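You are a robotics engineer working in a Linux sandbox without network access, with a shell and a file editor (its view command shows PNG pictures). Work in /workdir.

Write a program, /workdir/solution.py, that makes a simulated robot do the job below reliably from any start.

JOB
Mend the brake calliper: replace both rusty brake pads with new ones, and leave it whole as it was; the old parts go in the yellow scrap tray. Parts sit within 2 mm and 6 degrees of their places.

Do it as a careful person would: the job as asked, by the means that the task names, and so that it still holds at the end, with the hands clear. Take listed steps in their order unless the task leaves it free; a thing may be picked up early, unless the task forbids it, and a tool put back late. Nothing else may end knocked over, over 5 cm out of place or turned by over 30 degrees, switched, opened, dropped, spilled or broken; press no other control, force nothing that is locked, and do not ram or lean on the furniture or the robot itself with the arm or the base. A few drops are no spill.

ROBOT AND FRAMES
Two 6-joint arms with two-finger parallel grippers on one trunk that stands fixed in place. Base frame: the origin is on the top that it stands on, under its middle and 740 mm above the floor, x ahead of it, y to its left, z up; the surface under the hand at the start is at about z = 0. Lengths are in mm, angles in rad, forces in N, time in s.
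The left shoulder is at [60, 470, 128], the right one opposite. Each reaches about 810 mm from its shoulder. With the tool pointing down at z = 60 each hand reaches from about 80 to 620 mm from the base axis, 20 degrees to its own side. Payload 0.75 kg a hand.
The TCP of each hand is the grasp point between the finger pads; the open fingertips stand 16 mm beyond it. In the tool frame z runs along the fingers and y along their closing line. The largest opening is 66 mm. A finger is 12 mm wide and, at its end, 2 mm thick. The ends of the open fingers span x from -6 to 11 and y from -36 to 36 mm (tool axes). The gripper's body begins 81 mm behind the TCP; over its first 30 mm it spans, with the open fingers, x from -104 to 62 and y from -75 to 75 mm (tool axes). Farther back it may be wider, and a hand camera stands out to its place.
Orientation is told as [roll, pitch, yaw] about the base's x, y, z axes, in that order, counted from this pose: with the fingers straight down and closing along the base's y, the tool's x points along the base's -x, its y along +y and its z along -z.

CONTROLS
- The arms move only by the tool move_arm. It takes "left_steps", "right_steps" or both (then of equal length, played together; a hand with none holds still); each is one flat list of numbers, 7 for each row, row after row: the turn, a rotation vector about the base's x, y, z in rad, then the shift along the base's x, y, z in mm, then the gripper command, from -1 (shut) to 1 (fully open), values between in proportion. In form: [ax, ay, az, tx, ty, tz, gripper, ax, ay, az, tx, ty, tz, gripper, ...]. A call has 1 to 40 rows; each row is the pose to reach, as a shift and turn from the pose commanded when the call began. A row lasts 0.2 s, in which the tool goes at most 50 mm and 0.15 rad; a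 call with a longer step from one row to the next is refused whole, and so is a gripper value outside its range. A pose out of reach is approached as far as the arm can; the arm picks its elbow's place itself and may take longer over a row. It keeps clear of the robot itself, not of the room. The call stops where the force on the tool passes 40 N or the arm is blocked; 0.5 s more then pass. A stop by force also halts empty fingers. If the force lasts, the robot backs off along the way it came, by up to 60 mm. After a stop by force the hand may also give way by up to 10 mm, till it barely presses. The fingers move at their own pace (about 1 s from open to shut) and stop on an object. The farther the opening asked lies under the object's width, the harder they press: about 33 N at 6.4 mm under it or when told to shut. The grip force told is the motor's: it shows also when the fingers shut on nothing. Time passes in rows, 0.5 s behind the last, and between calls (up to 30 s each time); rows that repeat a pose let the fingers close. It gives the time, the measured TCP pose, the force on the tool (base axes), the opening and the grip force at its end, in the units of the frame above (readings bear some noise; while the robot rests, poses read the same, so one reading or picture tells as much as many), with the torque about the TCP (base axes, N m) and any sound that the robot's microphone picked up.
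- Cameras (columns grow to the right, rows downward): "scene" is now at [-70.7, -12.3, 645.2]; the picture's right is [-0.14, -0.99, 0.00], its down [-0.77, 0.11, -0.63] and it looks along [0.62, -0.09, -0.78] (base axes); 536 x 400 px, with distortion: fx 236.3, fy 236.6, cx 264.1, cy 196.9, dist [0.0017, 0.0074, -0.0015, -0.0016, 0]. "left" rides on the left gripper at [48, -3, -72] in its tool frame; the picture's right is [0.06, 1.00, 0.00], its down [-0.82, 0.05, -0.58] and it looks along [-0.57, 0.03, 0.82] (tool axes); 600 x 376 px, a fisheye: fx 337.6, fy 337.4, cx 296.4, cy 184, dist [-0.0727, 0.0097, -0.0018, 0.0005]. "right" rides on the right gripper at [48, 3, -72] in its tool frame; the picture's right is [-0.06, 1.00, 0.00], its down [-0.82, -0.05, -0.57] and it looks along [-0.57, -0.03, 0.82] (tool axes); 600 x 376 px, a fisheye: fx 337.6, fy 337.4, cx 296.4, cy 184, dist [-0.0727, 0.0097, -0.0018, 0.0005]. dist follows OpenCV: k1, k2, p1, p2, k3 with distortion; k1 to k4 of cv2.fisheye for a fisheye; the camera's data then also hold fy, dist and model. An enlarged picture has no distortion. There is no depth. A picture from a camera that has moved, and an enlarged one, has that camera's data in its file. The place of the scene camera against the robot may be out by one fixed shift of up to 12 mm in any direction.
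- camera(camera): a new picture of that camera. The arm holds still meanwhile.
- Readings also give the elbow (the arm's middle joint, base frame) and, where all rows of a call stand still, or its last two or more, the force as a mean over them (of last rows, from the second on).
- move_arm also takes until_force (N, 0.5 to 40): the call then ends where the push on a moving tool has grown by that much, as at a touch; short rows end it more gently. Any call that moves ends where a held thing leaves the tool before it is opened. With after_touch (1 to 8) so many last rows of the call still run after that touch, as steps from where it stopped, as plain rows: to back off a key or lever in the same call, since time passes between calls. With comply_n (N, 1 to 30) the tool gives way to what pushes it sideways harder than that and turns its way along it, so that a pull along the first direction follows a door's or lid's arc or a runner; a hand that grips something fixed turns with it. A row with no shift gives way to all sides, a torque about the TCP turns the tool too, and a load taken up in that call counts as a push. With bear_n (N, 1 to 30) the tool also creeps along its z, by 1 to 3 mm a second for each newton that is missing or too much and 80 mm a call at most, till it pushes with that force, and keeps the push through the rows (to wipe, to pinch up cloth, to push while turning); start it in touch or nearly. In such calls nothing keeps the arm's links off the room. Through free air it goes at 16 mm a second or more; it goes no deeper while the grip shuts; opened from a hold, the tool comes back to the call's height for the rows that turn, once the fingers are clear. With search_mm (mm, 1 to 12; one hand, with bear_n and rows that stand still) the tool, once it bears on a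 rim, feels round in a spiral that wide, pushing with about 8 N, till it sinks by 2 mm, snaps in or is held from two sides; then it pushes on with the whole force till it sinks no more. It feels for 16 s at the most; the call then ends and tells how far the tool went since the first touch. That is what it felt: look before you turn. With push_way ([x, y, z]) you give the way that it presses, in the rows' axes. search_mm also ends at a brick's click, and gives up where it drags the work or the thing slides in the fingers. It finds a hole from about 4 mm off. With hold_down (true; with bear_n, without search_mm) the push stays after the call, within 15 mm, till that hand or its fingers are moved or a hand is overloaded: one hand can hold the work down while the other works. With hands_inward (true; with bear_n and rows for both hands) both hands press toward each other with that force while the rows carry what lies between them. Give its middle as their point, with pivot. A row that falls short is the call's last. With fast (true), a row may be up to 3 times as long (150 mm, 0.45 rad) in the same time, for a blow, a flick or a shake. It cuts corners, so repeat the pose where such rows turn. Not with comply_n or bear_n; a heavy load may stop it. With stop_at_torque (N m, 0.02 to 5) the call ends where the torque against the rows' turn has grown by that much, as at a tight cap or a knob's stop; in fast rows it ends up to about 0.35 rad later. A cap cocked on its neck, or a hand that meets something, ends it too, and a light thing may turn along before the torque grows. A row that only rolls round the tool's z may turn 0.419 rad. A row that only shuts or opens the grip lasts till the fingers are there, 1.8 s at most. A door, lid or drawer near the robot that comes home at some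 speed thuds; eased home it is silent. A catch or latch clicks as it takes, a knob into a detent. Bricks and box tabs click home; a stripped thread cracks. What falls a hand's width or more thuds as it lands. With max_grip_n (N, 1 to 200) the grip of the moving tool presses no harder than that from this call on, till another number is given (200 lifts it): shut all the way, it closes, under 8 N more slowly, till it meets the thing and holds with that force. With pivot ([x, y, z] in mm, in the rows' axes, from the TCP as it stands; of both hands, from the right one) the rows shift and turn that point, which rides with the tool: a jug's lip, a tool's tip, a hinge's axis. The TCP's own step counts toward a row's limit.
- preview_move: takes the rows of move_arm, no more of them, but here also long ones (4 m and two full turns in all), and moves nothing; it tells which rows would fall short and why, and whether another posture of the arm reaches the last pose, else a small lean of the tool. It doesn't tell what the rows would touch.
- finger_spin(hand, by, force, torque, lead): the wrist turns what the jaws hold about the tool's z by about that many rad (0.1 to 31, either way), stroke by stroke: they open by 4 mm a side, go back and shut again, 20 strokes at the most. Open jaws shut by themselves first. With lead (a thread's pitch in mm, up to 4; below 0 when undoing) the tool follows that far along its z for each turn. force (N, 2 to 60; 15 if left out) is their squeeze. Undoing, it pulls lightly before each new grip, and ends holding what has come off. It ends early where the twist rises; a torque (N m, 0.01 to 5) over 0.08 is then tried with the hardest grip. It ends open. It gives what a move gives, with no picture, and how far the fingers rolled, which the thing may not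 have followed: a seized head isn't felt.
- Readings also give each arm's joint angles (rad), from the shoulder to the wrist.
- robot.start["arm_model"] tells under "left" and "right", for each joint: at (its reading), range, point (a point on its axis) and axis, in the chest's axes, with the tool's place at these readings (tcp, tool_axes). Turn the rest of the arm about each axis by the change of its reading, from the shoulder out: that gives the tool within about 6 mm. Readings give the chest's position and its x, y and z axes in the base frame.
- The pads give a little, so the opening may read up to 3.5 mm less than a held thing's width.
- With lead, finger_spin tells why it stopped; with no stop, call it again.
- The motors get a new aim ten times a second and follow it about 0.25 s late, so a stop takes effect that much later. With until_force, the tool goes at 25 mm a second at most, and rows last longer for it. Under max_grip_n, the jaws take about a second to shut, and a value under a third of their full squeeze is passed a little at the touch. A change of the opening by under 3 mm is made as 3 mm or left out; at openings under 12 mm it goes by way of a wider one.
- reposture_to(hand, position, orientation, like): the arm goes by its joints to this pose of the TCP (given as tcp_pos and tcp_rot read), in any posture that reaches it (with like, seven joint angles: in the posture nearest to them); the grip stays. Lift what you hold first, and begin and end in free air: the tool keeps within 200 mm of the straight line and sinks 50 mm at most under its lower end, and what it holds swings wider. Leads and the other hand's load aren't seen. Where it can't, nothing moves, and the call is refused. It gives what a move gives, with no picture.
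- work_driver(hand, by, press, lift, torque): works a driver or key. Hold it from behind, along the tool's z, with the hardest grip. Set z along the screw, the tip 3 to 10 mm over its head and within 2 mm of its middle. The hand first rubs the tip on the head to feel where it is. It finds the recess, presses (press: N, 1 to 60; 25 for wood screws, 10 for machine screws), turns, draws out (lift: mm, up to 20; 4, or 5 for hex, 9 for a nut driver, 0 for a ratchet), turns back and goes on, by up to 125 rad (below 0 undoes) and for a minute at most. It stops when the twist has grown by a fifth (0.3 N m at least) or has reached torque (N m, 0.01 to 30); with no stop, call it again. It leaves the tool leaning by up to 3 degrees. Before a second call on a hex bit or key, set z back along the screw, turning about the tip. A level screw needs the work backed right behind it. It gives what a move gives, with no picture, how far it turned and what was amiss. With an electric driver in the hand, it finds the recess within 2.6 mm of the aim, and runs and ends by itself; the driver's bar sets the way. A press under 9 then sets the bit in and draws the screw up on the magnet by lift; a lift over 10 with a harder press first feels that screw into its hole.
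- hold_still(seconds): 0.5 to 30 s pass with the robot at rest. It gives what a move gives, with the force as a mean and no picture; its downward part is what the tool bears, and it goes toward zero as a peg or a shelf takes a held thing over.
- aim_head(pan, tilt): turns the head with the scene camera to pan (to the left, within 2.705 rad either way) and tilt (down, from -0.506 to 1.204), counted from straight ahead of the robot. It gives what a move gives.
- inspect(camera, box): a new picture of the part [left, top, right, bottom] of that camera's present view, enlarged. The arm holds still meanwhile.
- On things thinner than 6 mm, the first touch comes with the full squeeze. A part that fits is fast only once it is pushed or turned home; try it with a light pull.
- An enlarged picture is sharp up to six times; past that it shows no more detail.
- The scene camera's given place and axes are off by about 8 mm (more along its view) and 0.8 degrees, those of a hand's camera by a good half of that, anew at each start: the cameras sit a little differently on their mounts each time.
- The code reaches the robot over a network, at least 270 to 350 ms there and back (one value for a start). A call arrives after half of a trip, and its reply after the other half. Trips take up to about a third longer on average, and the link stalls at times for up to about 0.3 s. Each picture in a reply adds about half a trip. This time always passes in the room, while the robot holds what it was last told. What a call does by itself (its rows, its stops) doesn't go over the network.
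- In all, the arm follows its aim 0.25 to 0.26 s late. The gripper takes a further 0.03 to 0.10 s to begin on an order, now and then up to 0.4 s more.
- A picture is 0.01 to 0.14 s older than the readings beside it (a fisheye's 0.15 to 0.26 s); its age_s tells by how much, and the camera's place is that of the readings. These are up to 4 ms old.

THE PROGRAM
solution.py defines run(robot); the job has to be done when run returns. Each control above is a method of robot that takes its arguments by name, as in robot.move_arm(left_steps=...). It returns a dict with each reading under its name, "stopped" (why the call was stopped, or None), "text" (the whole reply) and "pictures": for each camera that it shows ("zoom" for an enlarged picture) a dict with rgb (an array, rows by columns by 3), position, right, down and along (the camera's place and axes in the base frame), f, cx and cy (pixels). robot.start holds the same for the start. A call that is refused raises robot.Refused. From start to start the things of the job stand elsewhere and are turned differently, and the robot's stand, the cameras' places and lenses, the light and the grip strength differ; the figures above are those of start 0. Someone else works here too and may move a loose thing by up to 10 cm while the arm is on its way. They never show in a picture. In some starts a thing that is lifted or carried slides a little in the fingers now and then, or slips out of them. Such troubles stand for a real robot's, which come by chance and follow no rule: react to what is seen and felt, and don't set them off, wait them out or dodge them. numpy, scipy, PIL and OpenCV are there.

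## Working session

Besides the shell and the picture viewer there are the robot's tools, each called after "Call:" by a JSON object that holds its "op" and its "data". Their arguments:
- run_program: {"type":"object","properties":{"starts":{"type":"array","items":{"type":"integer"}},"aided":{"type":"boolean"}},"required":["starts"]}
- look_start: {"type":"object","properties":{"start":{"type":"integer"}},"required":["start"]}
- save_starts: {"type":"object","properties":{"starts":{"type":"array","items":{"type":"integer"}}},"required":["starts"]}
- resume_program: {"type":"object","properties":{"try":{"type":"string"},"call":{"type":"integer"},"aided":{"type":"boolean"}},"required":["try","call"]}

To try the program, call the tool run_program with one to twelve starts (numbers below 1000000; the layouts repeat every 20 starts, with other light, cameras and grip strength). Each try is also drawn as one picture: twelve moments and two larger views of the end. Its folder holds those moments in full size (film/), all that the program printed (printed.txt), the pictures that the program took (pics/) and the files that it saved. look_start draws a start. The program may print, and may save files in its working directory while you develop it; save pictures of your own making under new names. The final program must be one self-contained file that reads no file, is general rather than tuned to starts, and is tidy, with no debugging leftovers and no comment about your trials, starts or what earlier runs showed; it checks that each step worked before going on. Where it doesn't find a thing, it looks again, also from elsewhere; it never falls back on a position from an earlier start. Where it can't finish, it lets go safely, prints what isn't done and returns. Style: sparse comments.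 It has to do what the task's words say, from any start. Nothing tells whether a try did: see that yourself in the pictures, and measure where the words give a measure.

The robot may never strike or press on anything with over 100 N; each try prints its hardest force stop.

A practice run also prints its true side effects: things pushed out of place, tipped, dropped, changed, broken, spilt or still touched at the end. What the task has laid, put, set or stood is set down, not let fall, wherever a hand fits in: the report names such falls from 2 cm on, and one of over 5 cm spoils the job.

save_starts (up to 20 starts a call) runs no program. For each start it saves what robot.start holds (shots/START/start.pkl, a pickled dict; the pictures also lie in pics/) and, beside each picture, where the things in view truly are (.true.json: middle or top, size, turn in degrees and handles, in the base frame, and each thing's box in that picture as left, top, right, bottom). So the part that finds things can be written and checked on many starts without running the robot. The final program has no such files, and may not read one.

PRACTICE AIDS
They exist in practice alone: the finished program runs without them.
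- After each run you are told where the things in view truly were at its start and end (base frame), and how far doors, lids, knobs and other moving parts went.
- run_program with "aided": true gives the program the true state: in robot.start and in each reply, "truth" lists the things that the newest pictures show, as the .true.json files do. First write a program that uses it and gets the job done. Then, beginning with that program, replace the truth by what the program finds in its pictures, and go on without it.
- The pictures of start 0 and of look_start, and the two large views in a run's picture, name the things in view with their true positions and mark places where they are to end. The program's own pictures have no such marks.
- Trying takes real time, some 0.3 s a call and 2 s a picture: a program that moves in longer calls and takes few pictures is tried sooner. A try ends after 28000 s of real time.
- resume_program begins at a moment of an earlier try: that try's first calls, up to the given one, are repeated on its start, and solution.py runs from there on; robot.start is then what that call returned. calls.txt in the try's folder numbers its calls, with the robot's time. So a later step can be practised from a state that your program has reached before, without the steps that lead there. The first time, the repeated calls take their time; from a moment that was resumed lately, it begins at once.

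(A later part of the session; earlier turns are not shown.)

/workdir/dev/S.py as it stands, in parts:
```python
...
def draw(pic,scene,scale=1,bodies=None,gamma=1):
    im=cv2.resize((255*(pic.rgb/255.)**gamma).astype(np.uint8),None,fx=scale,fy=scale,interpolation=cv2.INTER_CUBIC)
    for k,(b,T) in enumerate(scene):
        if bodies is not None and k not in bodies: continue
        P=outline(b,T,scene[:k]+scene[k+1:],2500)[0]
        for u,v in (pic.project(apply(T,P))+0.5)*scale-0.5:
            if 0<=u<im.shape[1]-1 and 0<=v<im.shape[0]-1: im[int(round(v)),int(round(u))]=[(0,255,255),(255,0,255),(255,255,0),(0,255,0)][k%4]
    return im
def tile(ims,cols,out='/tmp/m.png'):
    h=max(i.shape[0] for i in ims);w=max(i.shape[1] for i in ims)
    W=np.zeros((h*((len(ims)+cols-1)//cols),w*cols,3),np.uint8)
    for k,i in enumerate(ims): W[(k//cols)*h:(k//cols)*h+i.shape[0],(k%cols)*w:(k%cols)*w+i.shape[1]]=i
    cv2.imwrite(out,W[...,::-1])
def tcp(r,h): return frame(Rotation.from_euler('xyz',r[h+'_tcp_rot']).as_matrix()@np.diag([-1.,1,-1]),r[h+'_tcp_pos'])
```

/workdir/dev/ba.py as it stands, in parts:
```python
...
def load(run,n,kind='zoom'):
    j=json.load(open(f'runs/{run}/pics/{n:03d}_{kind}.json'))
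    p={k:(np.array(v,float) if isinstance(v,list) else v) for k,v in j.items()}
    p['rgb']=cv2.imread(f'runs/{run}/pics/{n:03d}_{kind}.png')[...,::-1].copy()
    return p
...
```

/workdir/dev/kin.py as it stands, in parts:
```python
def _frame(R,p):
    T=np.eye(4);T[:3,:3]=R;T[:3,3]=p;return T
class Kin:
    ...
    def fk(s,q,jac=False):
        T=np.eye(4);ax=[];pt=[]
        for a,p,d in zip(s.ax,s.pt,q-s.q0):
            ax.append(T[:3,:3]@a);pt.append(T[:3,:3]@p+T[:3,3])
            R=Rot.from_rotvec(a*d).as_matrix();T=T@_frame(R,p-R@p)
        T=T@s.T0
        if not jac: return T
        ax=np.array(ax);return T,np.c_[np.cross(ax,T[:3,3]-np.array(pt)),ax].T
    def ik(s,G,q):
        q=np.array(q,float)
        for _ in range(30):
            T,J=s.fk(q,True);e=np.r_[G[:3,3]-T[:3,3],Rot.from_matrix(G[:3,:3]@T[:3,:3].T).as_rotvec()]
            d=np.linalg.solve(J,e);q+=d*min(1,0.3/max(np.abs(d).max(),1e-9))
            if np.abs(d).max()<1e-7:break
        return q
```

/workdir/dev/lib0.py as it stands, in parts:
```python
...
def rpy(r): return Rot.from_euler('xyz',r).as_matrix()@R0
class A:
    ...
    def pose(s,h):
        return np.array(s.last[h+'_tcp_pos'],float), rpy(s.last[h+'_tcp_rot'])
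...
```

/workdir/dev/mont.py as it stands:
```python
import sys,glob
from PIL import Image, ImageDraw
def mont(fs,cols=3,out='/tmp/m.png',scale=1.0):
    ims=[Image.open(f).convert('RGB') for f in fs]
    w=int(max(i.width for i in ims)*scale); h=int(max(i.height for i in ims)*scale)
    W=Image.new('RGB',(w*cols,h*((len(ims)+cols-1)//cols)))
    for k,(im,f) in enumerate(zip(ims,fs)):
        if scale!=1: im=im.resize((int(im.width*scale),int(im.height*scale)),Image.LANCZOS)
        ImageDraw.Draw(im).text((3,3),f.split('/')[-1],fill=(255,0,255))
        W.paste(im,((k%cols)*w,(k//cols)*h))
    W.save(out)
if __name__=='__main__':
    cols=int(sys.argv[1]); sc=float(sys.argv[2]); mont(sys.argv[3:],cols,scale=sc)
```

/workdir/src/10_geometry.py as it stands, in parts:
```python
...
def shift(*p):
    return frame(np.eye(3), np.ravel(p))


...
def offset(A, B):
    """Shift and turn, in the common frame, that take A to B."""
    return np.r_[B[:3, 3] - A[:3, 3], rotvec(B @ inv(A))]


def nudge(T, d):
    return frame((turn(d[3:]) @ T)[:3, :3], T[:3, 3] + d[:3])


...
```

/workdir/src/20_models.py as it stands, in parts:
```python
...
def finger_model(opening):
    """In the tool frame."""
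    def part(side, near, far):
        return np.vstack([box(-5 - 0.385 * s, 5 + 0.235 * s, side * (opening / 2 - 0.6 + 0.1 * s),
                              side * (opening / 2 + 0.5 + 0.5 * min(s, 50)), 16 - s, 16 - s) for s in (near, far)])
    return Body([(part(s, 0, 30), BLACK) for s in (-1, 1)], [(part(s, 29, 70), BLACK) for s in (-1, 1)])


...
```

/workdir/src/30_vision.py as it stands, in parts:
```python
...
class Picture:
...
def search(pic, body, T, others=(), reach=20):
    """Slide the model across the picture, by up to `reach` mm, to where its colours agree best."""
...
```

View /tmp/m1.png

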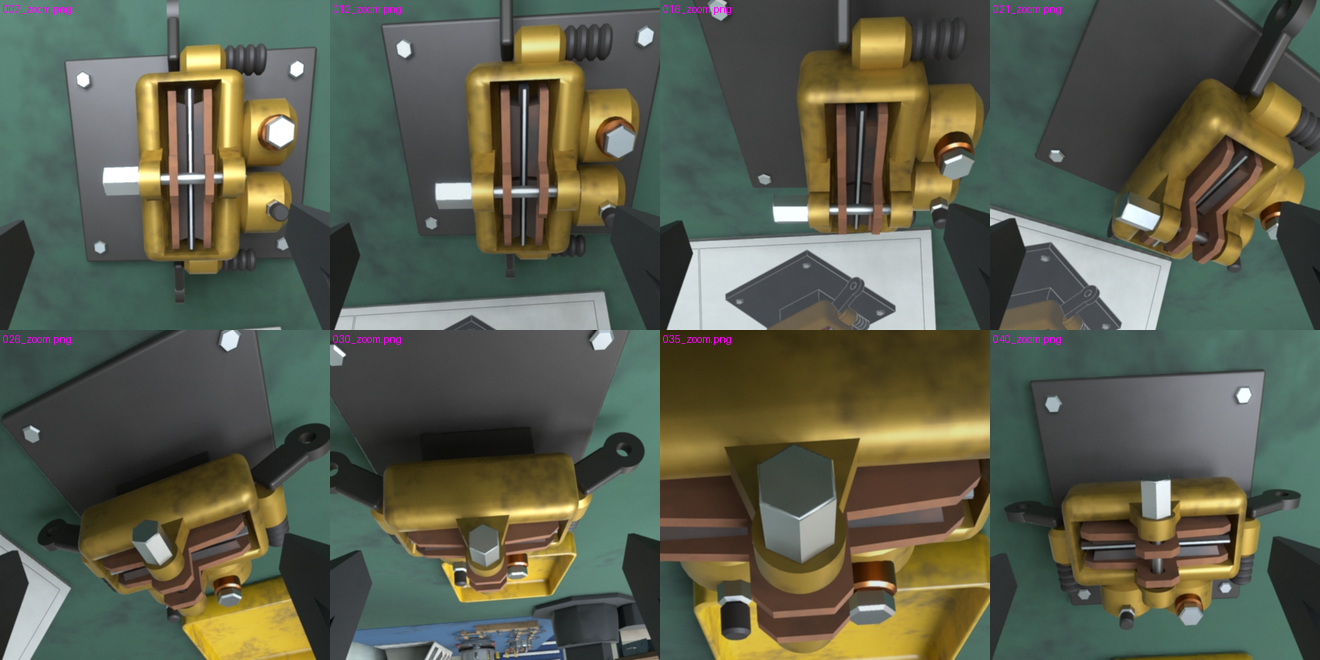

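View /tmp/m.png

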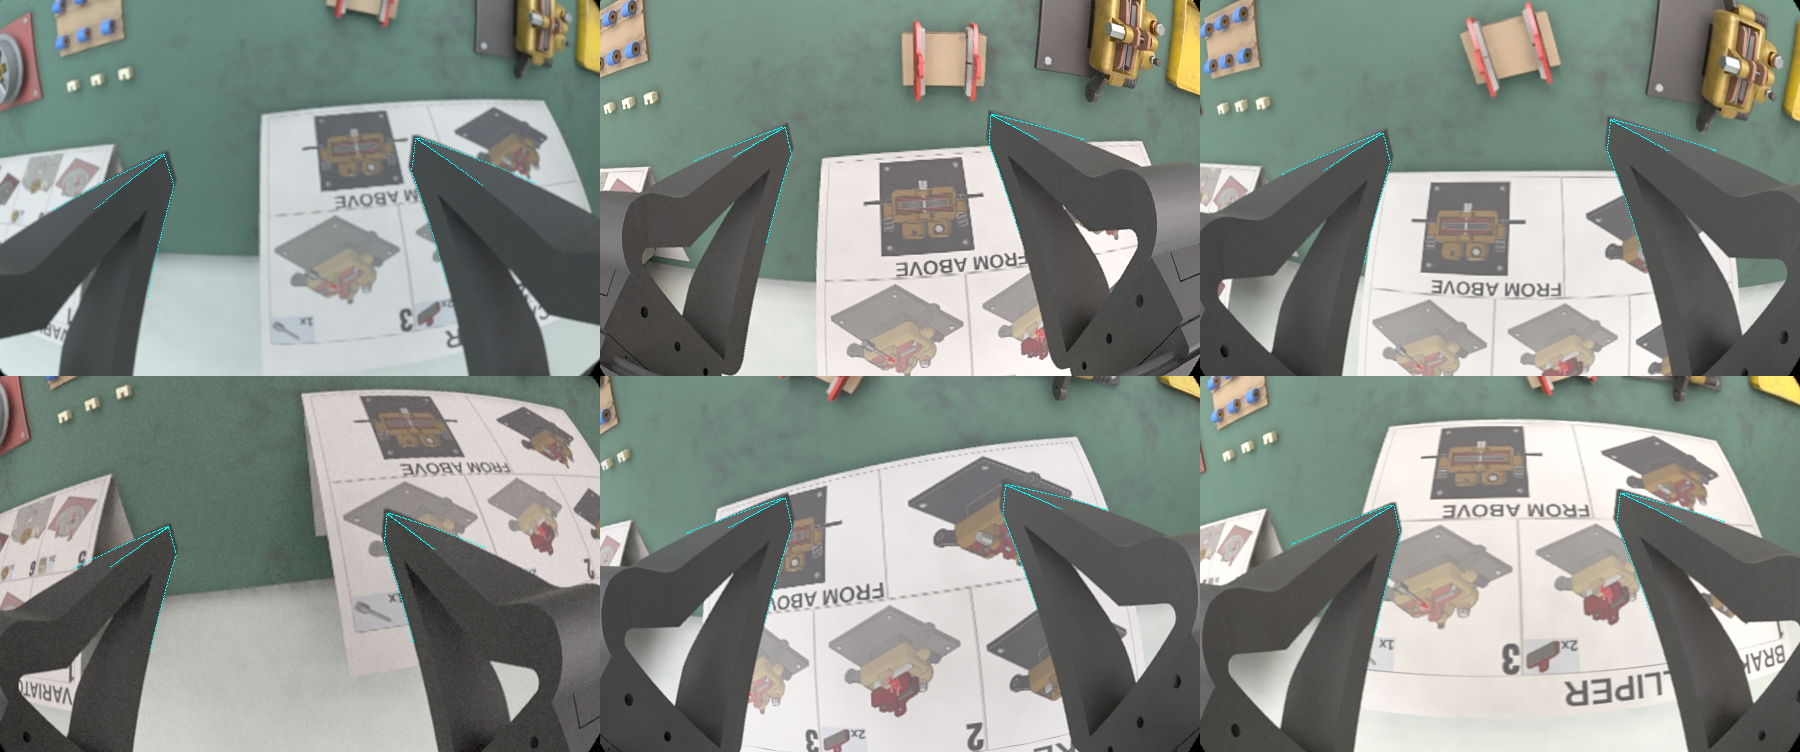

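```bash
cd /workdir && cat > dev/t_cal.py <<'E'
from S import *
FB=finger_model(66)
out={}
for run in ('007_start0','007_start1','007_start5'):
    L=pickle.load(open(f'runs/{run}/log.pkl','rb'))
    s=L[0][1]
    cal=np.array([t for t in s['truth'] if t['name']=='pad pin'][0]['centre'])+[0,7,-81]
    W=shift(cal); ims=[]; rec=[]
    tint=Picture(s['pictures']['right']).tint()
    for tag,r,last in L[1:]:
        if not tag.startswith('cam'): continue
        p=Picture(r['pictures']['right'],tint)
        T=inv(p.pose)@W
        F=[(FB,inv(p.pose)@tcp(last,'right'))]
        t=time.time()
        def parts(T): return [(OLD_PAD,T@S) for S in PAD_SEATS]+[(PIN,T@PIN_SEAT)]
        if not rec: T,sc=search(p,CALLIPER,T,F,25)
        T,sh=fit(p,CALLIPER,T,F+parts(T),reaches=(8,6,4,2.5))
        T,sh=fit(p,CALLIPER,T,F+parts(T),reaches=(1.5,1,0.7))
        W=p.pose@T
        true=shift(cal)@inv(T)
        d=offset(p.pose,true)
        rec.append(dict(tag=tag,read=p.pose,true=true,q=np.array(last['right_joint angles']),cmd=last['cmd'],sh=sh,tcp=tcp(last,'right')))
        print(run,tag,round(sh,2),d[:3],np.degrees(d[3:]),round(time.time()-t,2))
        if len(rec) in (1,30): ims.append(draw(p,[(CALLIPER,T)]+parts(T)+F,2,bodies=[0])[:600,300:900])
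    out[run]=rec; out[run+'im']=ims
tile(sum([out[k] for k in out if k.endswith('im')],[]),3)
pickle.dump({k:v for k,v in out.items() if not k.endswith('im')},open('dev/t_cal.pkl','wb'))
E
python3 dev/t_cal.py
```

```text
007_start0 cam a 0.63 [ 6.3  -6.68 -8.07] [-2.64  2.06  1.4 ] 0.28
007_start0 cam stair 0.65 [ 6.74 -7.33 -7.61] [-2.43  2.04  1.46] 0.14
007_start0 cam stair 0.7 [ 5.85 -7.24 -7.63] [-2.66  1.99  1.45] 0.14
007_start0 cam stair 0.64 [ 5.7  -6.92 -7.83] [-2.58  1.95  1.35] 0.13
007_start0 cam stair 0.62 [ 5.91 -7.03 -8.  ] [-2.62  2.09  1.46] 0.13
007_start0 cam stair 0.63 [ 5.91 -7.32 -7.9 ] [-2.46  1.88  1.5 ] 0.13
007_start0 cam stair 0.63 [ 5.3  -7.18 -7.68] [-2.52  1.95  1.45] 0.13
007_start0 cam stair 0.65 [ 5.44 -7.2  -8.39] [-2.62  2.15  1.4 ] 0.13
007_start0 cam stair 0.62 [ 5.62 -7.04 -8.15] [-2.53  2.    1.32] 0.12
007_start0 cam stair 0.64 [ 5.44 -6.82 -7.71] [-2.54  2.08  1.4 ] 0.12
007_start0 cam stair 0.68 [ 6.76 -6.73 -7.86] [-2.69  2.23  1.6 ] 0.12
007_start0 cam stair 0.69 [ 6.27 -7.03 -7.91] [-2.65  2.06  1.4 ] 0.11
007_start0 cam stair 0.65 [ 7.1  -6.88 -8.4 ] [-2.61  2.29  1.48] 0.12
007_start0 cam stair 0.61 [ 6.76 -6.77 -8.91] [-2.49  2.2   1.37] 0.12
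007_start0 cam stair 0.62 [ 7.74 -5.99 -8.51] [-2.77  2.3   1.62] 0.11
007_start0 cam stair 0.63 [ 7.59 -5.97 -8.63] [-2.85  2.25  1.49] 0.11
007_start0 cam stair 0.64 [ 7.45 -6.13 -8.34] [-2.77  2.21  1.5 ] 0.1
007_start0 cam stair 0.64 [ 7.6  -6.38 -8.22] [-2.73  2.29  1.61] 0.1
007_start0 cam stair 0.64 [ 7.51 -6.54 -8.09] [-2.76  2.1   1.52] 0.11
007_start0 cam stair 0.59 [ 6.75 -6.8  -8.71] [-2.57  2.15  1.4 ] 0.14
007_start0 cam stair 0.66 [ 6.55 -7.19 -7.7 ] [-2.67  1.96  1.55] 0.14
007_start0 cam rand 0.55 [ 4.39 -5.77 -5.61] [-3.21  1.53  1.23] 0.15
007_start0 cam rand 0.69 [ 6.51 -7.9  -6.23] [-2.9   2.06  1.27] 0.15
007_start0 cam rand 0.64 [ 7.02 -6.75 -9.12] [-2.22  2.4   1.37] 0.15
007_start0 cam rand 0.62 [ 5.56 -6.66 -8.92] [-2.37  1.94  1.19] 0.14
007_start0 cam rand 0.71 [ 6.05 -8.05 -5.99] [-2.83  1.97  1.1 ] 0.15
007_start0 cam rand 0.6 [ 6.44 -5.99 -8.71] [-2.25  2.38  1.82] 0.14
007_start0 cam rand 0.62 [ 7.45 -7.18 -8.66] [-2.63  1.84  1.3 ] 0.15
007_start0 cam rand 0.64 [ 6.28 -5.81 -8.53] [-2.4   2.28  1.72] 0.14
007_start0 cam rand 0.62 [ 5.51 -7.29 -5.52] [-3.1   1.85  0.99] 0.15
007_start0 cam rand 0.61 [ 5.82 -8.02 -5.22] [-2.99  2.01  1.03] 0.15
007_start0 cam rand 0.58 [ 4.56 -4.83 -8.3 ] [-2.2   2.29  1.76] 0.13
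007_start0 cam rand 0.51 [ 5.35 -6.62 -5.73] [-3.1   2.12  1.32] 0.14
007_start0 cam rand 0.62 [ 6.03 -6.14 -9.67] [-2.37  1.85  1.43] 0.14
007_start0 cam rand 0.58 [ 6.11 -7.78 -5.47] [-3.    2.11  1.04] 0.14
007_start0 cam rand 0.68 [ 7.08 -8.09 -7.42] [-2.7   2.14  1.43] 0.14
007_start0 cam rand 0.73 [ 7.36 -8.43 -6.53] [-2.79  2.23  1.12] 0.15
007_start0 cam rand 0.72 [ 6.73 -9.07 -6.23] [-2.85  2.03  0.99] 0.15
007_start0 cam rand 0.64 [ 6.07 -5.73 -9.61] [-2.22  2.08  1.52] 0.14
007_start0 cam rand 0.68 [ 6.46 -7.83 -6.49] [-2.97  1.69  1.04] 0.14
007_start0 cam rand 0.66 [ 6.64 -6.89 -7.09] [-2.75  1.94  1.35] 0.14
007_start0 cam rand 0.65 [ 6.43 -5.82 -9.07] [-2.63  1.62  1.23] 0.14
007_start0 cam rand 0.59 [ 5.   -5.93 -5.07] [-3.2   1.91  1.04] 0.15
007_start0 cam rand 0.65 [ 6.58 -7.83 -8.37] [-2.22  1.91  1.07] 0.14
007_start0 cam rand 0.65 [ 6.78 -7.84 -7.92] [-2.77  1.97  1.29] 0.14
007_start0 cam rand 0.65 [ 6.39 -7.67 -6.5 ] [-2.9   2.21  1.19] 0.15
007_start1 cam a 0.7 [ 2.78 -8.6  14.3 ] [0.47 1.11 3.34] 0.26
007_start1 cam stair 0.71 [ 2.41 -8.38 14.22] [0.53 1.04 3.29] 0.14
007_start1 cam stair 0.68 [ 2.98 -8.37 14.38] [0.6  1.07 3.34] 0.14
007_start1 cam stair 0.69 [ 2.88 -8.3  14.31] [0.67 1.   3.21] 0.14
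007_start1 cam stair 0.69 [ 2.59 -8.08 14.21] [0.76 1.01 3.23] 0.14
007_start1 cam stair 0.69 [ 3.37 -8.24 14.33] [0.77 1.1  3.25] 0.14
007_start1 cam stair 0.7 [ 3.09 -8.16 14.2 ] [0.81 1.05 3.26] 0.14
007_start1 cam stair 0.69 [ 2.93 -7.89 14.08] [0.74 1.12 3.25] 0.14
007_start1 cam stair 0.69 [ 2.79 -8.22 14.29] [0.67 1.1  3.27] 0.14
007_start1 cam stair 0.67 [ 2.73 -8.25 14.06] [0.55 1.18 3.34] 0.14
007_start1 cam stair 0.69 [ 3.14 -8.21 14.41] [0.44 1.21 3.41] 0.14
007_start1 cam stair 0.7 [ 2.58 -8.01 14.1 ] [0.45 1.2  3.35] 0.14
007_start1 cam stair 0.7 [ 2.69 -8.12 13.86] [0.38 1.22 3.37] 0.14
007_start1 cam stair 0.72 [ 2.63 -8.54 13.63] [0.36 1.21 3.28] 0.15
007_start1 cam stair 0.67 [ 2.85 -8.26 13.59] [0.3  1.26 3.39] 0.15
007_start1 cam stair 0.67 [ 3.01 -8.98 13.03] [0.38 1.26 3.35] 0.14
007_start1 cam stair 0.67 [ 2.7  -8.58 13.23] [0.29 1.28 3.46] 0.14
007_start1 cam stair 0.67 [ 3.01 -8.23 13.35] [0.3  1.28 3.44] 0.14
007_start1 cam stair 0.68 [ 3.05 -8.86 13.57] [0.48 1.26 3.36] 0.14
007_start1 cam stair 0.7 [ 2.95 -8.53 13.9 ] [0.53 1.13 3.36] 0.14
007_start1 cam stair 0.7 [ 2.69 -8.67 14.18] [0.48 1.06 3.28] 0.14
007_start1 cam rand 0.69 [ 1.46 -8.82 13.89] [0.61 0.82 3.2 ] 0.13
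007_start1 cam rand 0.73 [ 2.56 -6.85 15.67] [0.38 1.57 3.45] 0.12
007_start1 cam rand 0.68 [ 1.88 -8.3  14.35] [0.51 1.07 3.41] 0.12
007_start1 cam rand 0.68 [ 1.53 -9.02 13.23] [0.5  0.82 3.25] 0.12
007_start1 cam rand 0.7 [ 2.33 -6.82 15.28] [0.4  1.57 3.43] 0.12
007_start1 cam rand 0.68 [ 3.99 -9.13 12.96] [0.7  1.14 3.47] 0.12
007_start1 cam rand 0.68 [ 0.73 -8.66 13.94] [0.29 0.8  3.23] 0.12
007_start1 cam rand 0.69 [ 4.32 -9.16 13.14] [0.68 1.12 3.44] 0.12
007_start1 cam rand 0.69 [ 0.56 -6.21 15.68] [0.39 1.32 3.23] 0.12
007_start1 cam rand 0.7 [ 1.82 -5.89 16.43] [0.26 1.54 3.24] 0.12
007_start1 cam rand 0.64 [ 3.67 -9.58 13.14] [0.87 0.72 3.43] 0.11
007_start1 cam rand 0.68 [ 3.78 -8.07 13.51] [0.83 1.52 3.41] 0.11
007_start1 cam rand 0.69 [ 1.51 -9.73 12.77] [0.42 0.53 3.12] 0.1
007_start1 cam rand 0.72 [ 2.79 -6.25 15.43] [0.28 1.76 3.4 ] 0.11
007_start1 cam rand 0.7 [ 3.33 -7.19 15.32] [0.27 1.45 3.38] 0.1
007_start1 cam rand 0.72 [ 3.69 -5.91 15.42] [0.33 1.98 3.42] 0.1
007_start1 cam rand 0.69 [ 3.18 -6.02 15.58] [0.4  1.99 3.39] 0.11
007_start1 cam rand 0.7 [  0.57 -10.28  12.6 ] [0.46 0.46 3.26] 0.1
007_start1 cam rand 0.72 [ 1.16 -5.94 15.99] [0.26 1.46 3.48] 0.1
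007_start1 cam rand 0.72 [ 1.73 -8.31 15.12] [0.32 1.09 3.46] 0.1
007_start1 cam rand 0.68 [ 0.01 -9.95 12.66] [0.15 0.4  3.04] 0.09
007_start1 cam rand 0.65 [ 1.6  -7.64 14.8 ] [0.56 1.35 3.45] 0.14
007_start1 cam rand 0.69 [-1.08 -7.59 14.47] [0.33 0.87 3.29] 0.15
007_start1 cam rand 0.66 [ 2.5  -7.21 14.63] [0.3  1.24 3.19] 0.14
007_start1 cam rand 0.67 [ 4.87 -6.89 14.83] [0.5  1.95 3.64] 0.14
007_start5 cam a 0.69 [ 5.1  -3.38  4.12] [-1.77  2.29 -2.08] 0.25
007_start5 cam stair 0.69 [ 5.26 -3.09  3.75] [-1.8   2.33 -2.1 ] 0.14
007_start5 cam stair 0.72 [ 5.   -3.24  3.38] [-1.76  2.24 -2.07] 0.14
007_start5 cam stair 0.68 [ 5.22 -3.12  3.41] [-1.72  2.22 -2.17] 0.14
007_start5 cam stair 0.67 [ 5.26 -2.93  3.16] [-1.82  2.23 -2.22] 0.14
007_start5 cam stair 0.65 [ 5.   -3.06  3.42] [-1.87  2.05 -2.19] 0.14
007_start5 cam stair 0.66 [ 4.78 -3.07  3.03] [-1.75  2.12 -2.25] 0.14
007_start5 cam stair 0.68 [ 4.79 -2.95  3.09] [-1.77  2.11 -2.32] 0.14
007_start5 cam stair 0.65 [ 5.05 -3.    3.27] [-1.76  2.27 -2.18] 0.14
007_start5 cam stair 0.67 [ 5.38 -3.18  3.24] [-1.75  2.38 -2.17] 0.15
007_start5 cam stair 0.67 [ 5.08 -3.1   3.37] [-1.72  2.28 -2.18] 0.14
007_start5 cam stair 0.71 [ 5.43 -2.79  3.36] [-1.75  2.38 -2.11] 0.14
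007_start5 cam stair 0.72 [ 5.   -2.91  3.37] [-1.71  2.35 -2.14] 0.14
007_start5 cam stair 0.71 [ 5.51 -3.01  3.04] [-1.69  2.52 -2.07] 0.14
007_start5 cam stair 0.69 [ 5.34 -3.16  2.87] [-1.54  2.72 -2.09] 0.14
007_start5 cam stair 0.7 [ 5.57 -3.21  2.98] [-1.62  2.6  -2.04] 0.14
007_start5 cam stair 0.68 [ 5.71 -3.13  3.  ] [-1.61  2.6  -2.11] 0.14
007_start5 cam stair 0.69 [ 5.27 -3.2   3.14] [-1.66  2.55 -2.07] 0.14
007_start5 cam stair 0.72 [ 5.45 -3.24  3.54] [-1.72  2.31 -2.06] 0.14
007_start5 cam stair 0.7 [ 5.07 -3.11  3.63] [-1.72  2.36 -2.1 ] 0.14
007_start5 cam stair 0.7 [ 5.07 -2.9   3.55] [-1.8   2.37 -2.07] 0.14
007_start5 cam rand 0.67 [ 3.96 -3.45  2.95] [-1.55  2.11 -2.08] 0.15
007_start5 cam rand 0.69 [ 4.85 -2.34  4.38] [-1.87  1.94 -2.06] 0.14
007_start5 cam rand 0.69 [ 6.39 -3.22  4.11] [-1.59  2.67 -1.72] 0.15
007_start5 cam rand 0.71 [ 4.32 -3.68  3.47] [-1.54  2.23 -2.14] 0.15
007_start5 cam rand 0.7 [ 5.04 -2.68  4.09] [-1.83  1.94 -2.1 ] 0.15
007_start5 cam rand 0.68 [ 5.67 -3.39  3.23] [-1.6   2.71 -1.84] 0.14
007_start5 cam rand 0.68 [ 5.34 -4.01  3.24] [-1.69  2.26 -2.13] 0.15
007_start5 cam rand 0.67 [ 5.62 -2.95  3.26] [-1.67  2.64 -1.9 ] 0.14
007_start5 cam rand 0.71 [ 5.64 -3.27  3.81] [-1.63  2.09 -2.25] 0.15
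007_start5 cam rand 0.66 [ 4.84 -2.21  4.04] [-1.76  2.01 -2.25] 0.15
007_start5 cam rand 0.66 [ 5.   -3.    3.93] [-1.5   2.68 -1.8 ] 0.14
007_start5 cam rand 0.7 [ 5.75 -3.32  2.03] [-1.22  2.59 -2.19] 0.15
007_start5 cam rand 0.67 [ 4.91 -3.77  2.86] [-1.73  2.44 -2.05] 0.14
007_start5 cam rand 0.71 [ 5.39 -2.32  4.79] [-1.96  2.   -2.26] 0.15
007_start5 cam rand 0.71 [ 5.57 -2.46  3.65] [-1.91  2.2  -2.04] 0.15
007_start5 cam rand 0.71 [ 5.65 -1.54  3.91] [-1.99  1.97 -2.17] 0.15
007_start5 cam rand 0.73 [ 5.41 -1.81  3.97] [-2.03  1.8  -2.27] 0.15
007_start5 cam rand 0.7 [ 4.88 -4.3   3.29] [-1.26  2.6  -1.93] 0.14
007_start5 cam rand 0.73 [ 3.83 -1.94  4.09] [-2.14  1.56 -2.25] 0.15
007_start5 cam rand 0.69 [ 5.4  -2.93  4.17] [-1.76  2.29 -2.01] 0.13
007_start5 cam rand 0.68 [ 4.6  -4.82  2.93] [-1.39  2.4  -2.28] 0.13
007_start5 cam rand 0.62 [ 3.9  -2.44  6.34] [-1.97  2.04 -2.31] 0.14
007_start5 cam rand 0.7 [ 3.64 -4.49  3.74] [-1.25  1.98 -2.31] 0.13
007_start5 cam rand 0.69 [ 5.33 -3.05  3.54] [-1.95  2.04 -2.19] 0.13
007_start5 cam rand 0.71 [ 5.88 -2.18  3.69] [-1.89  2.16 -2.06] 0.13
```

```bash
cd /workdir && cat > dev/t_err.py <<'E'
from S import *
Rot=Rotation
exec(open('dev/kin.py').read())
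from scipy.optimize import least_squares
D=pickle.load(open('dev/t_cal.pkl','rb'))
for run,rec in D.items():
    s=pickle.load(open(f'runs/{run}/log.pkl','rb'))[0][1]
    K=Kin(s,'right')
    cal=np.array([t for t in s['truth'] if t['name']=='pad pin'][0]['centre'])+[0,7,-81]
    def res(x,pr=True):
        out=[]
        W=nudge(shift(cal),np.r_[x[12:15],0,0,x[15]])
        for r in rec:
            q=r['q'][K.use]
            C=K.fk(q+x[:6])@inv(K.fk(q))@r['read']@nudge(np.eye(4),x[6:12])
            A=inv(C)@W@shift(0,0,70); B=inv(r['true'])@shift(cal)@shift(0,0,70)
            d=offset(A,B); out.append(np.r_[d[:3]/0.3,d[3:]/0.003])
        out=np.array(out)
        if not pr: return out
        return np.r_[out.ravel(),x[:6]/0.03,x[6:9]/3,x[9:12]/0.006,x[12:15]/0.7,x[15]/0.005]
    x=least_squares(res,np.zeros(16),x_scale=np.r_[[.01]*6,1,1,1,.01,.01,.01,1,1,1,.01]).x
    r=res(x,False)
    print(run,'dq deg',np.degrees(x[:6]),'cam',x[6:9],np.degrees(x[9:12]),x[12:15],np.degrees(x[15]))
    print('  resid mm',(r[:,:3]*0.3).std(0),'deg',np.degrees(r[:,3:]*0.003).std(0), 'max',np.abs(r[:,:3]*.3).max(0))
    print(r[:21,:3].T*0.3)
E
python3 dev/t_err.py; cat dev/sysid2.py; python3 dev/sysid2.py | head -50
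```

```text
007_start0 dq deg [-1.13  0.68 -0.78  0.02  3.67 -1.06] cam [ 0.85 -6.88  6.4 ] [-0.3   0.36  0.2 ] [-1.58 -1.51 -0.41] -1.004982625464872
  resid mm [0.23 0.29 0.44] deg [0.2  0.19 0.09] max [0.66 0.88 1.21]
[[ 0.06  0.51 -0.    0.12  0.09  0.52 -0.22 -0.44 -0.1  -0.66 -0.21 -0.11  0.02 -0.11  0.06  0.03  0.09  0.03  0.64  0.13  0.21]
 [ 0.02 -0.46  0.34  0.04  0.46  0.11  0.13  0.88  0.17 -0.26 -0.01  0.06  0.11 -0.07 -0.16  0.06 -0.21 -0.08  0.03  0.23  0.11]
 [-0.07  0.51  0.39 -0.19 -0.37 -0.24 -0.19 -0.64 -0.39 -0.18 -0.04  0.13 -0.2  -0.46 -0.43 -0.34 -0.17  0.15  0.18 -0.32  0.57]]
007_start1 dq deg [-0.61  0.15 -0.61  1.15  1.64 -3.55] cam [  2.35   3.37 -12.73] [-0.72  0.27 -0.01] [-0.65 -0.83 -0.48] -0.26649187669284646
  resid mm [0.19 0.16 0.23] deg [0.09 0.14 0.08] max [0.51 0.43 0.54]
[[ 0.13 -0.2   0.07  0.24 -0.19  0.26  0.06 -0.13 -0.13 -0.31 -0.03 -0.37 -0.18 -0.05  0.01  0.31 -0.24  0.07  0.08  0.19  0.2 ]
 [ 0.13 -0.06 -0.14 -0.16 -0.06  0.16 -0.02 -0.08 -0.01  0.27  0.04 -0.1   0.09  0.23 -0.01  0.18  0.21  0.09  0.02 -0.37  0.08]
 [ 0.32  0.07  0.19  0.11 -0.09  0.14 -0.05 -0.33  0.08 -0.05  0.21 -0.17 -0.23 -0.14 -0.32 -0.28 -0.33 -0.53 -0.08 -0.12  0.27]]
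007_start5 dq deg [-0.88  0.74 -0.74  1.15  2.14  1.47] cam [-3.71  2.16 -2.7 ] [0.18 0.05 0.19] [-0.23  0.43 -0.23] -0.4094065924127476
  resid mm [0.22 0.23 0.33] deg [0.14 0.14 0.08] max [0.66 0.6  1.26]
[[ 0.12  0.1  -0.06  0.28  0.27  0.29  0.03  0.19 -0.17  0.03  0.04  0.09 -0.13  0.02 -0.57 -0.09  0.2  -0.22  0.45 -0.02 -0.13]
 [-0.21 -0.03  0.25  0.01  0.36  0.43  0.4   0.32  0.23  0.21  0.03 -0.07 -0.08  0.07 -0.18  0.07 -0.03  0.07 -0.01 -0.17  0.  ]
 [ 0.63  0.21  0.02 -0.07 -0.35 -0.03 -0.34 -0.36 -0.22 -0.14 -0.09 -0.28 -0.18 -0.31 -0.33 -0.15 -0.24 -0.06  0.18  0.14 -0.04]]
import pickle,numpy as np,sys
from lib0 import *
exec(open('dev/kin.py').read())
np.set_printoptions(linewidth=200,suppress=True,precision=1)
for st in sys.argv[1:]:
    L=pickle.load(open(f'runs/007_start{st}/log.pkl','rb')); K=Kin(L[0][1],'right')
    prev=None;i=0
    for tag,r,_ in L:
        if 'cmd' not in r: continue
        q=np.array(r['right_joint angles'])[K.use]; T=_frame(rpy(r['right_tcp_rot']),r['right_tcp_pos']); C=K.fk(r['cmd'])
        if prev is not None and (i<24 or 42<i<52): print(f"{r['tag']:5s} {r['time']-t:.1f} dc",C[:3,3]-prev[0][:3,3],'dp',T[:3,3]-prev[1][:3,3],'e',T[:3,3]-C[:3,3],1e3*Rot.from_matrix(T[:3,:3]@C[:3,:3].T).as_rotvec(),'dq',np.round(1e3*(q-prev[2])).astype(int),'F',r['right_wrist_force'])
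        prev=(C,T,q);t=r['time'];i+=1
```

```bash
cd /workdir && cat > dev/t_play.py <<'E'
import pickle,numpy as np,sys
from lib0 import *
exec(open('dev/kin.py').read())
np.set_printoptions(linewidth=200,suppress=True,precision=1)
for st in sys.argv[1:]:
    L=pickle.load(open(f'runs/007_start{st}/log.pkl','rb')); K=Kin(L[0][1],'right')
    prev=None;i=0
    for tag,r,_ in L:
        if 'cmd' not in r: continue
        q=np.array(r['right_joint angles'])[K.use]; T=_frame(rpy(r['right_tcp_rot']),r['right_tcp_pos'])
        qi=K.ik(T,q)
        if prev is not None and (i<32 or 42<i<60): print(f"{r['tag']:5s} dc",np.round(1e3*(r['cmd']-prev[0])).astype(int),'dq',1e3*(qi-prev[1]),'c-q',1e3*(r['cmd']-qi),'F',r['right_wrist_force'])
        prev=(r['cmd'],qi);i+=1
E
python3 dev/t_play.py 1; python3 dev/t_play.py 5 | tail -17
```

```text
hold  dc [0 0 0 0 0 0] dq [ 0.4  1.  -0.5  0.3 -0.3 -1.7] c-q [ 12.2  -1.6  -7.3 -17.3 -17.3   5.5] F [-4.5, -6.2, -0.7]
stair dc [3 2 2 4 4 4] dq [ 3.3  3.  -1.4  0.3  0.9  2. ] c-q [ 11.9  -2.6  -3.9 -13.7 -14.2   7.5] F [-4.4, -6.7, -1.7]
stair dc [3 2 2 4 4 4] dq [ 5.  -0.9  2.1  5.4 -0.2 -0.9] c-q [  9.9   0.3  -4.  -15.1 -10.   12.4] F [-1.8, -3.5, -1.2]
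stair dc [3 2 2 4 4 4] dq [ 0.2  1.  -1.2 10.9  3.3 -0.3] c-q [ 12.7   1.3  -0.8 -22.   -9.3  16.7] F [-0.4, -1.3, 1.7]
stair dc [3 2 2 4 4 4] dq [ 0.5  2.   0.3 -0.5  5.7  0.7] c-q [ 15.2   1.3   0.9 -17.5 -11.   20. ] F [-0.3, -3.2, 0.4]
stair dc [3 2 2 4 4 4] dq [ 3.6  0.7 -0.3  3.   1.2  2.6] c-q [ 14.6   2.6   3.1 -16.6  -8.2  21.4] F [0.4, 0.4, 1.6]
stair dc [3 2 2 4 4 4] dq [3.1 0.4 3.1 6.7 3.9 1.8] c-q [ 14.4   4.2   2.  -19.2  -8.1  23.7] F [1.3, 0.6, 2.8]
stair dc [3 2 2 4 4 4] dq [ 4.6  7.2  1.1  1.4 10.4 12. ] c-q [ 12.8  -1.    3.  -16.6 -14.5  15.7] F [0.6, -1.0, 0.7]
stair dc [3 2 2 4 4 4] dq [1.5 1.1 1.3 2.4 1.2 0.6] c-q [ 14.3  -0.1   3.6 -15.  -11.7  19.1] F [0.7, 0.9, 1.7]
stair dc [3 2 2 4 4 4] dq [2.7 4.3 0.2 6.6 7.5 0.7] c-q [ 14.6  -2.4   5.4 -17.6 -15.2  22.4] F [-1.0, -2.1, 0.7]
stair dc [3 2 2 4 4 4] dq [ 2.6 -1.   2.2  0.6  0.3 11.2] c-q [ 15.    0.6   5.2 -14.2 -11.4  15.2] F [0.8, -0.5, 2.0]
stair dc [-3 -2 -2 -4 -4 -4] dq [ 1.6  0.6 -1.1 -0.8 -2.4  1.7] c-q [ 10.5  -2.    4.4 -17.4 -13.    9.5] F [0.7, 0.8, 2.6]
stair dc [-3 -2 -2 -4 -4 -4] dq [-0.3 -0.8  1.5  0.1 -4.6 -6.7] c-q [  7.7  -3.2   0.9 -21.5 -12.4  12.2] F [-1.6, -2.8, 0.5]
stair dc [-3 -2 -2 -4 -4 -4] dq [-0.9  1.5 -2.6 -2.9  1.7  1.3] c-q [  5.6  -6.6   1.5 -22.6 -18.1   6.9] F [-4.1, -4.8, -0.9]
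stair dc [-3 -2 -2 -4 -4 -4] dq [-0.4 -0.1  0.2 -7.7 -7.8 -2.4] c-q [  3.   -8.6  -0.7 -18.9 -14.3   5.3] F [-1.9, -0.9, -0.5]
stair dc [-3 -2 -2 -4 -4 -4] dq [-3.8 -0.4  0.6 -0.  -4.6 -4. ] c-q [  3.7 -10.1  -3.3 -22.9 -13.7   5.3] F [-2.1, -2.9, -1.4]
stair dc [-3 -2 -2 -4 -4 -4] dq [-3.7 -1.   2.2 -5.9 -9.1 -4.3] c-q [  4.4 -11.1  -7.5 -20.9  -8.6   5.6] F [-1.4, -1.4, -1.3]
stair dc [-3 -2 -2 -4 -4 -4] dq [-3.   0.7 -7.5 -2.2  5.2 -8.3] c-q [  4.4 -13.8  -1.9 -22.8 -17.8   9.9] F [-1.8, -3.7, -2.6]
stair dc [-3 -2 -2 -4 -4 -4] dq [-0.5  0.1 -3.2 -9.4 -2.4 -0.3] c-q [  1.9 -15.8  -0.7 -17.4 -19.4   6.1] F [-1.6, -1.9, -1.5]
stair dc [-3 -2 -2 -4 -4 -4] dq [ -3.9  -0.7  -0.3  -0.  -15.4  -6.3] c-q [  2.9 -17.2  -2.4 -21.4  -8.    8.5] F [3.1, 5.1, -0.6]
stair dc [-3 -2 -2 -4 -4 -4] dq [-4.2  0.8 -0.6 -7.9 -0.2 -1.5] c-q [  4.  -20.   -3.8 -17.5 -11.8   6. ] F [1.3, 4.2, -0.4]
stair dc [-3 -2 -2 -4 -4 -4] dq [-2.6 -0.7  0.8 -2.6 -2.8 -1.8] c-q [  3.7 -21.3  -6.6 -19.  -13.    3.8] F [0.4, 2.3, -2.4]
stair dc [-3 -2 -2 -4 -4 -4] dq [-2.5 -0.  -5.2 -5.7 -1.6 -7.9] c-q [  3.1 -23.3  -3.4 -17.3 -15.4   7.8] F [0.0, 1.5, -2.3]
stair dc [-3 -2 -2 -4 -4 -4] dq [-4.3 -0.1 -8.1 -0.4  2.1 -2.3] c-q [  4.4 -25.2   2.7 -20.9 -21.5   6.1] F [0.0, 2.1, -1.8]
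stair dc [-3 -2 -2 -4 -4 -4] dq [-0.9  0.3 -1.6 -7.  -5.5 -1.5] c-q [  2.3 -27.5   2.3 -17.9 -20.    3.5] F [0.8, 2.0, -2.6]
stair dc [-3 -2 -2 -4 -4 -4] dq [ -4.9  -6.7   1.3   0.5 -11.1  -5.3] c-q [  4.2 -22.8  -0.9 -22.4 -12.8   4.9] F [1.6, 5.1, -0.9]
stair dc [-3 -2 -2 -4 -4 -4] dq [ -5.1  -0.2   0.4  -0.8  -0.8 -14.6] c-q [  6.3 -24.6  -3.3 -25.6 -16.1  15.5] F [-0.3, 2.0, -2.6]
stair dc [-3 -2 -2 -4 -4 -4] dq [-0.9 -1.1 -2.4 -7.  -3.7 -0.1] c-q [  4.3 -25.5  -2.9 -22.6 -16.4  11.6] F [0.6, 0.4, -3.4]
stair dc [-3 -2 -2 -4 -4 -4] dq [-0.8 -0.4 -3.4 -7.6 -1.3  1.1] c-q [  2.1 -27.2  -1.5 -19.1 -19.1   6.5] F [0.2, 1.9, -3.6]
stair dc [-3 -2 -2 -4 -4 -4] dq [-4.5 -4.1 -2.  -0.1 -8.9 -5.3] c-q [  3.5 -25.   -1.6 -22.9 -14.2   7.8] F [1.6, 3.5, -1.6]
stair dc [-3 -2 -2 -4 -4 -4] dq [-3.7 -0.4 -2.2 -5.4 -3.8 -3.4] c-q [  4.2 -26.6  -1.4 -21.5 -14.4   7.2] F [1.5, 3.3, -3.4]
rand  dc [   6  247 -402  -98  299  -25] dq [   5.9  223.5 -381.7  -99.5  295.   -18.4] c-q [ 13.2   1.2  -9.5 -17.2  -8.7  -0.7] F [-4.1, -8.0, -2.2]
rand  dc [ -65 -169  303   63 -274  163] dq [ -55.  -145.2  287.5   60.3 -268.   145.2] c-q [  2.8 -22.2   5.6 -14.4 -14.3  16.8] F [6.2, 7.6, 1.9]
rand  dc [  38  -26  100   21 -143   49] dq [  29.4  -25.7   98.4   23.3 -142.6   46.5] c-q [ 11.2 -22.7   7.5 -16.7 -15.2  19.2] F [5.0, 7.2, 0.9]
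rand  dc [  42  210 -374  -93  377  -76] dq [  39.5  189.8 -362.1  -90.6  370.4  -62.2] c-q [ 13.4  -2.5  -4.7 -18.8  -8.9   5.8] F [-5.0, -9.4, -2.6]
rand  dc [ -86 -114  199  164 -282 -183] dq [ -76.7  -88.   178.6  160.6 -267.1 -179.2] c-q [  3.7 -28.3  15.5 -15.  -24.3   2.2] F [6.4, 7.8, 1.1]
rand  dc [ 124  -53   89 -125  -25  427] dq [ 116.6  -64.6  105.9 -120.9  -46.   407.1] c-q [ 10.8 -16.4  -1.9 -18.7  -3.2  21.5] F [4.6, 7.4, 1.4]
rand  dc [-104  100 -113  129   20 -475] dq [ -97.5   82.2 -104.1  129.1   27.9 -458.7] c-q [  4.7   1.1 -11.2 -19.  -11.5   5.2] F [-6.3, -6.9, -2.8]
rand  dc [  62   22  -65 -182  238  510] dq [  56.3   17.8  -60.6 -182.8  224.4  503.1] c-q [ 10.6   4.7 -15.5 -17.8   2.2  12.4] F [-3.6, -8.0, -2.4]
rand  dc [ -20  -47   -1    7   44 -256] dq [ -13.1  -16.4  -15.5    4.7   57.1 -246.3] c-q [  3.8 -25.4  -1.5 -15.2 -11.3   2.4] F [1.7, 3.5, -1.4]
rand  dc [-119 -124  307  253 -400 -377] dq [-122.1 -125.4  290.9  253.9 -382.9 -380.9] c-q [  6.5 -24.2  14.1 -16.3 -28.5   5.7] F [4.9, 7.2, 0.2]
rand  dc [  77  114 -152 -165  165  134] dq [  70.1   90.7 -133.7 -157.7  153.7  121.1] c-q [ 13.3  -1.4  -4.2 -23.8 -16.8  18.9] F [-5.0, -7.8, -1.8]
rand  dc [  65 -136  190   62 -247  235] dq [  65.1 -119.7  180.    59.1 -246.8  226.1] c-q [ 13.5 -18.2   5.6 -21.3 -16.9  27.4] F [4.9, 6.2, 0.4]
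rand  dc [ -33  244 -375 -156  429  -15] dq [ -21.3  222.7 -357.9 -156.9  414.8    5. ] c-q [  2.1   3.2 -11.6 -20.3  -2.7   7.3] F [-5.4, -6.9, -1.6]
rand  dc [ 53 -28 -16  55 -49 -31] dq [ 42.5   0.8 -26.5  47.9 -40.8 -29.9] c-q [ 12.5 -25.8  -1.4 -13.3 -10.7   6. ] F [2.3, 4.3, -0.7]
rand  dc [ -20  153 -251  -71  214 -144] dq [ -12.4  135.4 -253.9  -60.9  215.5 -138.2] c-q [  4.8  -7.8   2.  -23.8 -12.4   0.2] F [-6.7, -10.3, -3.4]
rand  dc [ 36 -64 116  -8 -31 167] dq [ 30.1 -49.  113.1 -14.7 -36.1 153.2] c-q [ 10.4 -23.    4.9 -16.9  -7.4  14.4] F [6.6, 11.1, 2.5]
rand  dc [-130 -329  489  157 -524  108] dq [-124.1 -329.3  483.5  156.4 -514.7  104.3] c-q [  4.1 -22.6  10.1 -16.4 -16.8  17.7] F [5.1, 7.9, 1.0]
rand  dc [ -26  216 -294  -69  238  -61] dq [ -18.5  200.  -283.4  -64.4  235.7  -50.4] c-q [  3.3   4.8 -11.2 -18.1  -4.6   2.1] F [-2.4, -6.2, -2.2]
rand  dc [ -61 -155  237   41 -230  170] dq [ -62.8 -137.9  224.5   39.  -227.4  150.4] c-q [  5.1 -12.5   1.6 -16.5  -7.   21.6] F [2.1, 6.6, 0.1]
rand  dc [  53  -10   76    4 -138   73] dq [  46.   -15.7   81.     4.9 -138.9   76.1] c-q [ 12.1  -7.2  -3.7 -17.6  -5.7  18.4] F [3.7, 3.7, 1.0]
rand  dc [  24  189 -290  -52  326 -104] dq [  23.2  173.8 -275.7  -52.7  319.4  -91. ] c-q [ 12.6   8.1 -18.1 -17.3   0.7   5.6] F [-2.5, -6.0, -2.0]
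rand  dc [ -94 -114  167  140 -271 -201] dq [ -87.   -94.5  152.5  141.8 -262.  -209.1] c-q [  5.8 -11.2  -4.  -19.5  -8.2  14.1] F [2.6, 7.6, 1.0]
rand  dc [ 161  -18   32 -138   13  485] dq [ 159.7  -20.3   34.  -146.     3.1  483.9] c-q [  6.8  -8.5  -6.5 -11.8   2.1  15.5] F [3.5, 6.2, -0.2]
rand  dc [-140   69  -47  147  -33 -537] dq [-136.9   55.7  -37.8  151.8  -20.6 -529. ] c-q [  3.5   5.  -16.2 -16.9 -10.    7.4] F [-3.7, -5.8, -1.3]
rand  dc [  74   29  -69 -159  258  537] dq [  70.    24.5  -65.8 -163.9  246.8  531.8] c-q [  7.2   9.2 -19.3 -11.9   1.   12.9] F [-1.8, -5.7, -0.7]
rand  dc [ -20  -54   -7    7   55 -257] dq [ -14.9  -31.3  -15.3   10.6   61.3 -248.2] c-q [  2.5 -13.2 -10.7 -16.   -5.5   4.1] F [-0.3, 2.5, -2.6]
rand  dc [-132 -127  275  228 -397 -402] dq [-134.5 -127.6  264.7  228.7 -390.8 -411.3] c-q [  5.  -12.3  -0.6 -17.  -11.9  13.4] F [2.9, 6.8, 1.7]
rand  dc [  83  124 -130 -152  153  147] dq [  74.6  104.8 -115.7 -149.2  150.9  139.9] c-q [ 13.1   6.8 -15.  -19.7  -9.9  20. ] F [-1.0, -5.5, -3.0]
rand  dc [ 102 -114  125   12 -214  296] dq [ 101.2  -95.4  109.9   11.2 -215.8  286.9] c-q [ 14.3 -12.   -0.3 -19.   -8.2  28.7] F [3.9, 6.7, 0.1]
rand  dc [ -75  213 -269  -92  377  -75] dq [ -60.8  191.3 -251.3  -96.2  370.6  -51.5] c-q [  0.4   9.4 -18.1 -14.8  -1.9   5. ] F [-2.9, -5.2, -2.0]
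rand  dc [ 67 -20 -37  40 -44 -21] dq [ 56.2   2.5 -38.7  35.3 -40.3 -22.2] c-q [ 10.8 -12.6 -16.2 -10.   -5.9   5.9] F [0.8, -0.4, -2.5]
rand  dc [ -38  114 -155  -53  167 -156] dq [ -29.7   98.4 -160.7  -42.7  168.4 -153.9] c-q [  2.3   3.1 -10.  -20.6  -7.7   3.8] F [-3.6, -6.2, -2.1]
rand  dc [ 48 -37  60  -4  -2 180] dq [ 40.9 -18.4  53.9  -9.9  -9.3 171.7] c-q [  9.5 -15.7  -3.5 -15.    0.1  12.2] F [3.7, 7.5, 1.2]
rand  dc [-120 -321  384   91 -447  130] dq [-112.3 -326.   378.4   93.6 -433.6  124.5] c-q [  1.6 -10.2   1.9 -17.6 -13.9  18.1] F [2.6, 5.3, 0.2]
```

```bash
cd /workdir && cat > dev/t_finger2.py <<'E'
from S import *
ims=[]
for run in ('005_start0','006_start0'):
    L=pickle.load(open(f'runs/{run}/log.pkl','rb'))
    for i,(tag,r,last) in enumerate(L):
        if tag.startswith('zoom'): 
            z=r['pictures']['zoom']; print(run,i,tag,z['f'],last['left_grip_width'],last['right_grip_width'],z['rgb'].shape)
E
python3 dev/t_finger2.py; python3 dev/mont.py 4 0.6 runs/005_start0/pics/{006,012,019,023}_zoom.png runs/006_start0/pics/{009,013,018,027}_zoom.png
```

```text
005_start0 4 zoom f 556.6 66.0 66.0 (600, 600, 3)
005_start0 7 zoom f 556.6 66.0 49.9 (600, 600, 3)
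005_start0 10 zoom f 556.6 66.0 33.0 (600, 600, 3)
005_start0 13 zoom f 556.6 66.0 20.0 (600, 600, 3)
005_start0 16 zoom f 556.6 66.0 12.1 (600, 600, 3)
005_start0 19 zoom f 556.6 66.0 0.0 (600, 600, 3)
005_start0 23 zoom f 556.6 66.0 0.0 (600, 600, 3)
005_start0 26 zoom f 556.6 49.9 0.0 (600, 600, 3)
005_start0 29 zoom f 556.6 33.0 0.0 (600, 600, 3)
005_start0 32 zoom f 556.6 20.0 0.0 (600, 600, 3)
005_start0 35 zoom f 556.6 12.1 0.0 (600, 600, 3)
005_start0 38 zoom f 556.6 0.0 0.0 (600, 600, 3)
005_start0 41 zoom sf 1405.6 0.0 23.1 (396, 536, 3)
005_start0 44 zoom sf 1405.6 0.0 23.1 (396, 536, 3)
005_start0 47 zoom sf 1404.3 0.0 23.1 (396, 536, 3)
005_start0 50 zoom sf 1405.6 0.0 23.1 (396, 536, 3)
005_start0 53 zoom sf 1405.6 0.0 23.1 (396, 536, 3)
006_start0 6 zoom sf 1385.9 66.0 19.8 (600, 600, 3)
006_start0 10 zoom sf 1385.9 66.0 19.8 (600, 600, 3)
006_start0 14 zoom sf 1390.2 66.0 19.8 (600, 600, 3)
006_start0 18 zoom sf 1385.9 66.0 0.0 (600, 600, 3)
006_start0 22 zoom sf 1387.4 66.0 20.0 (600, 600, 3)
```

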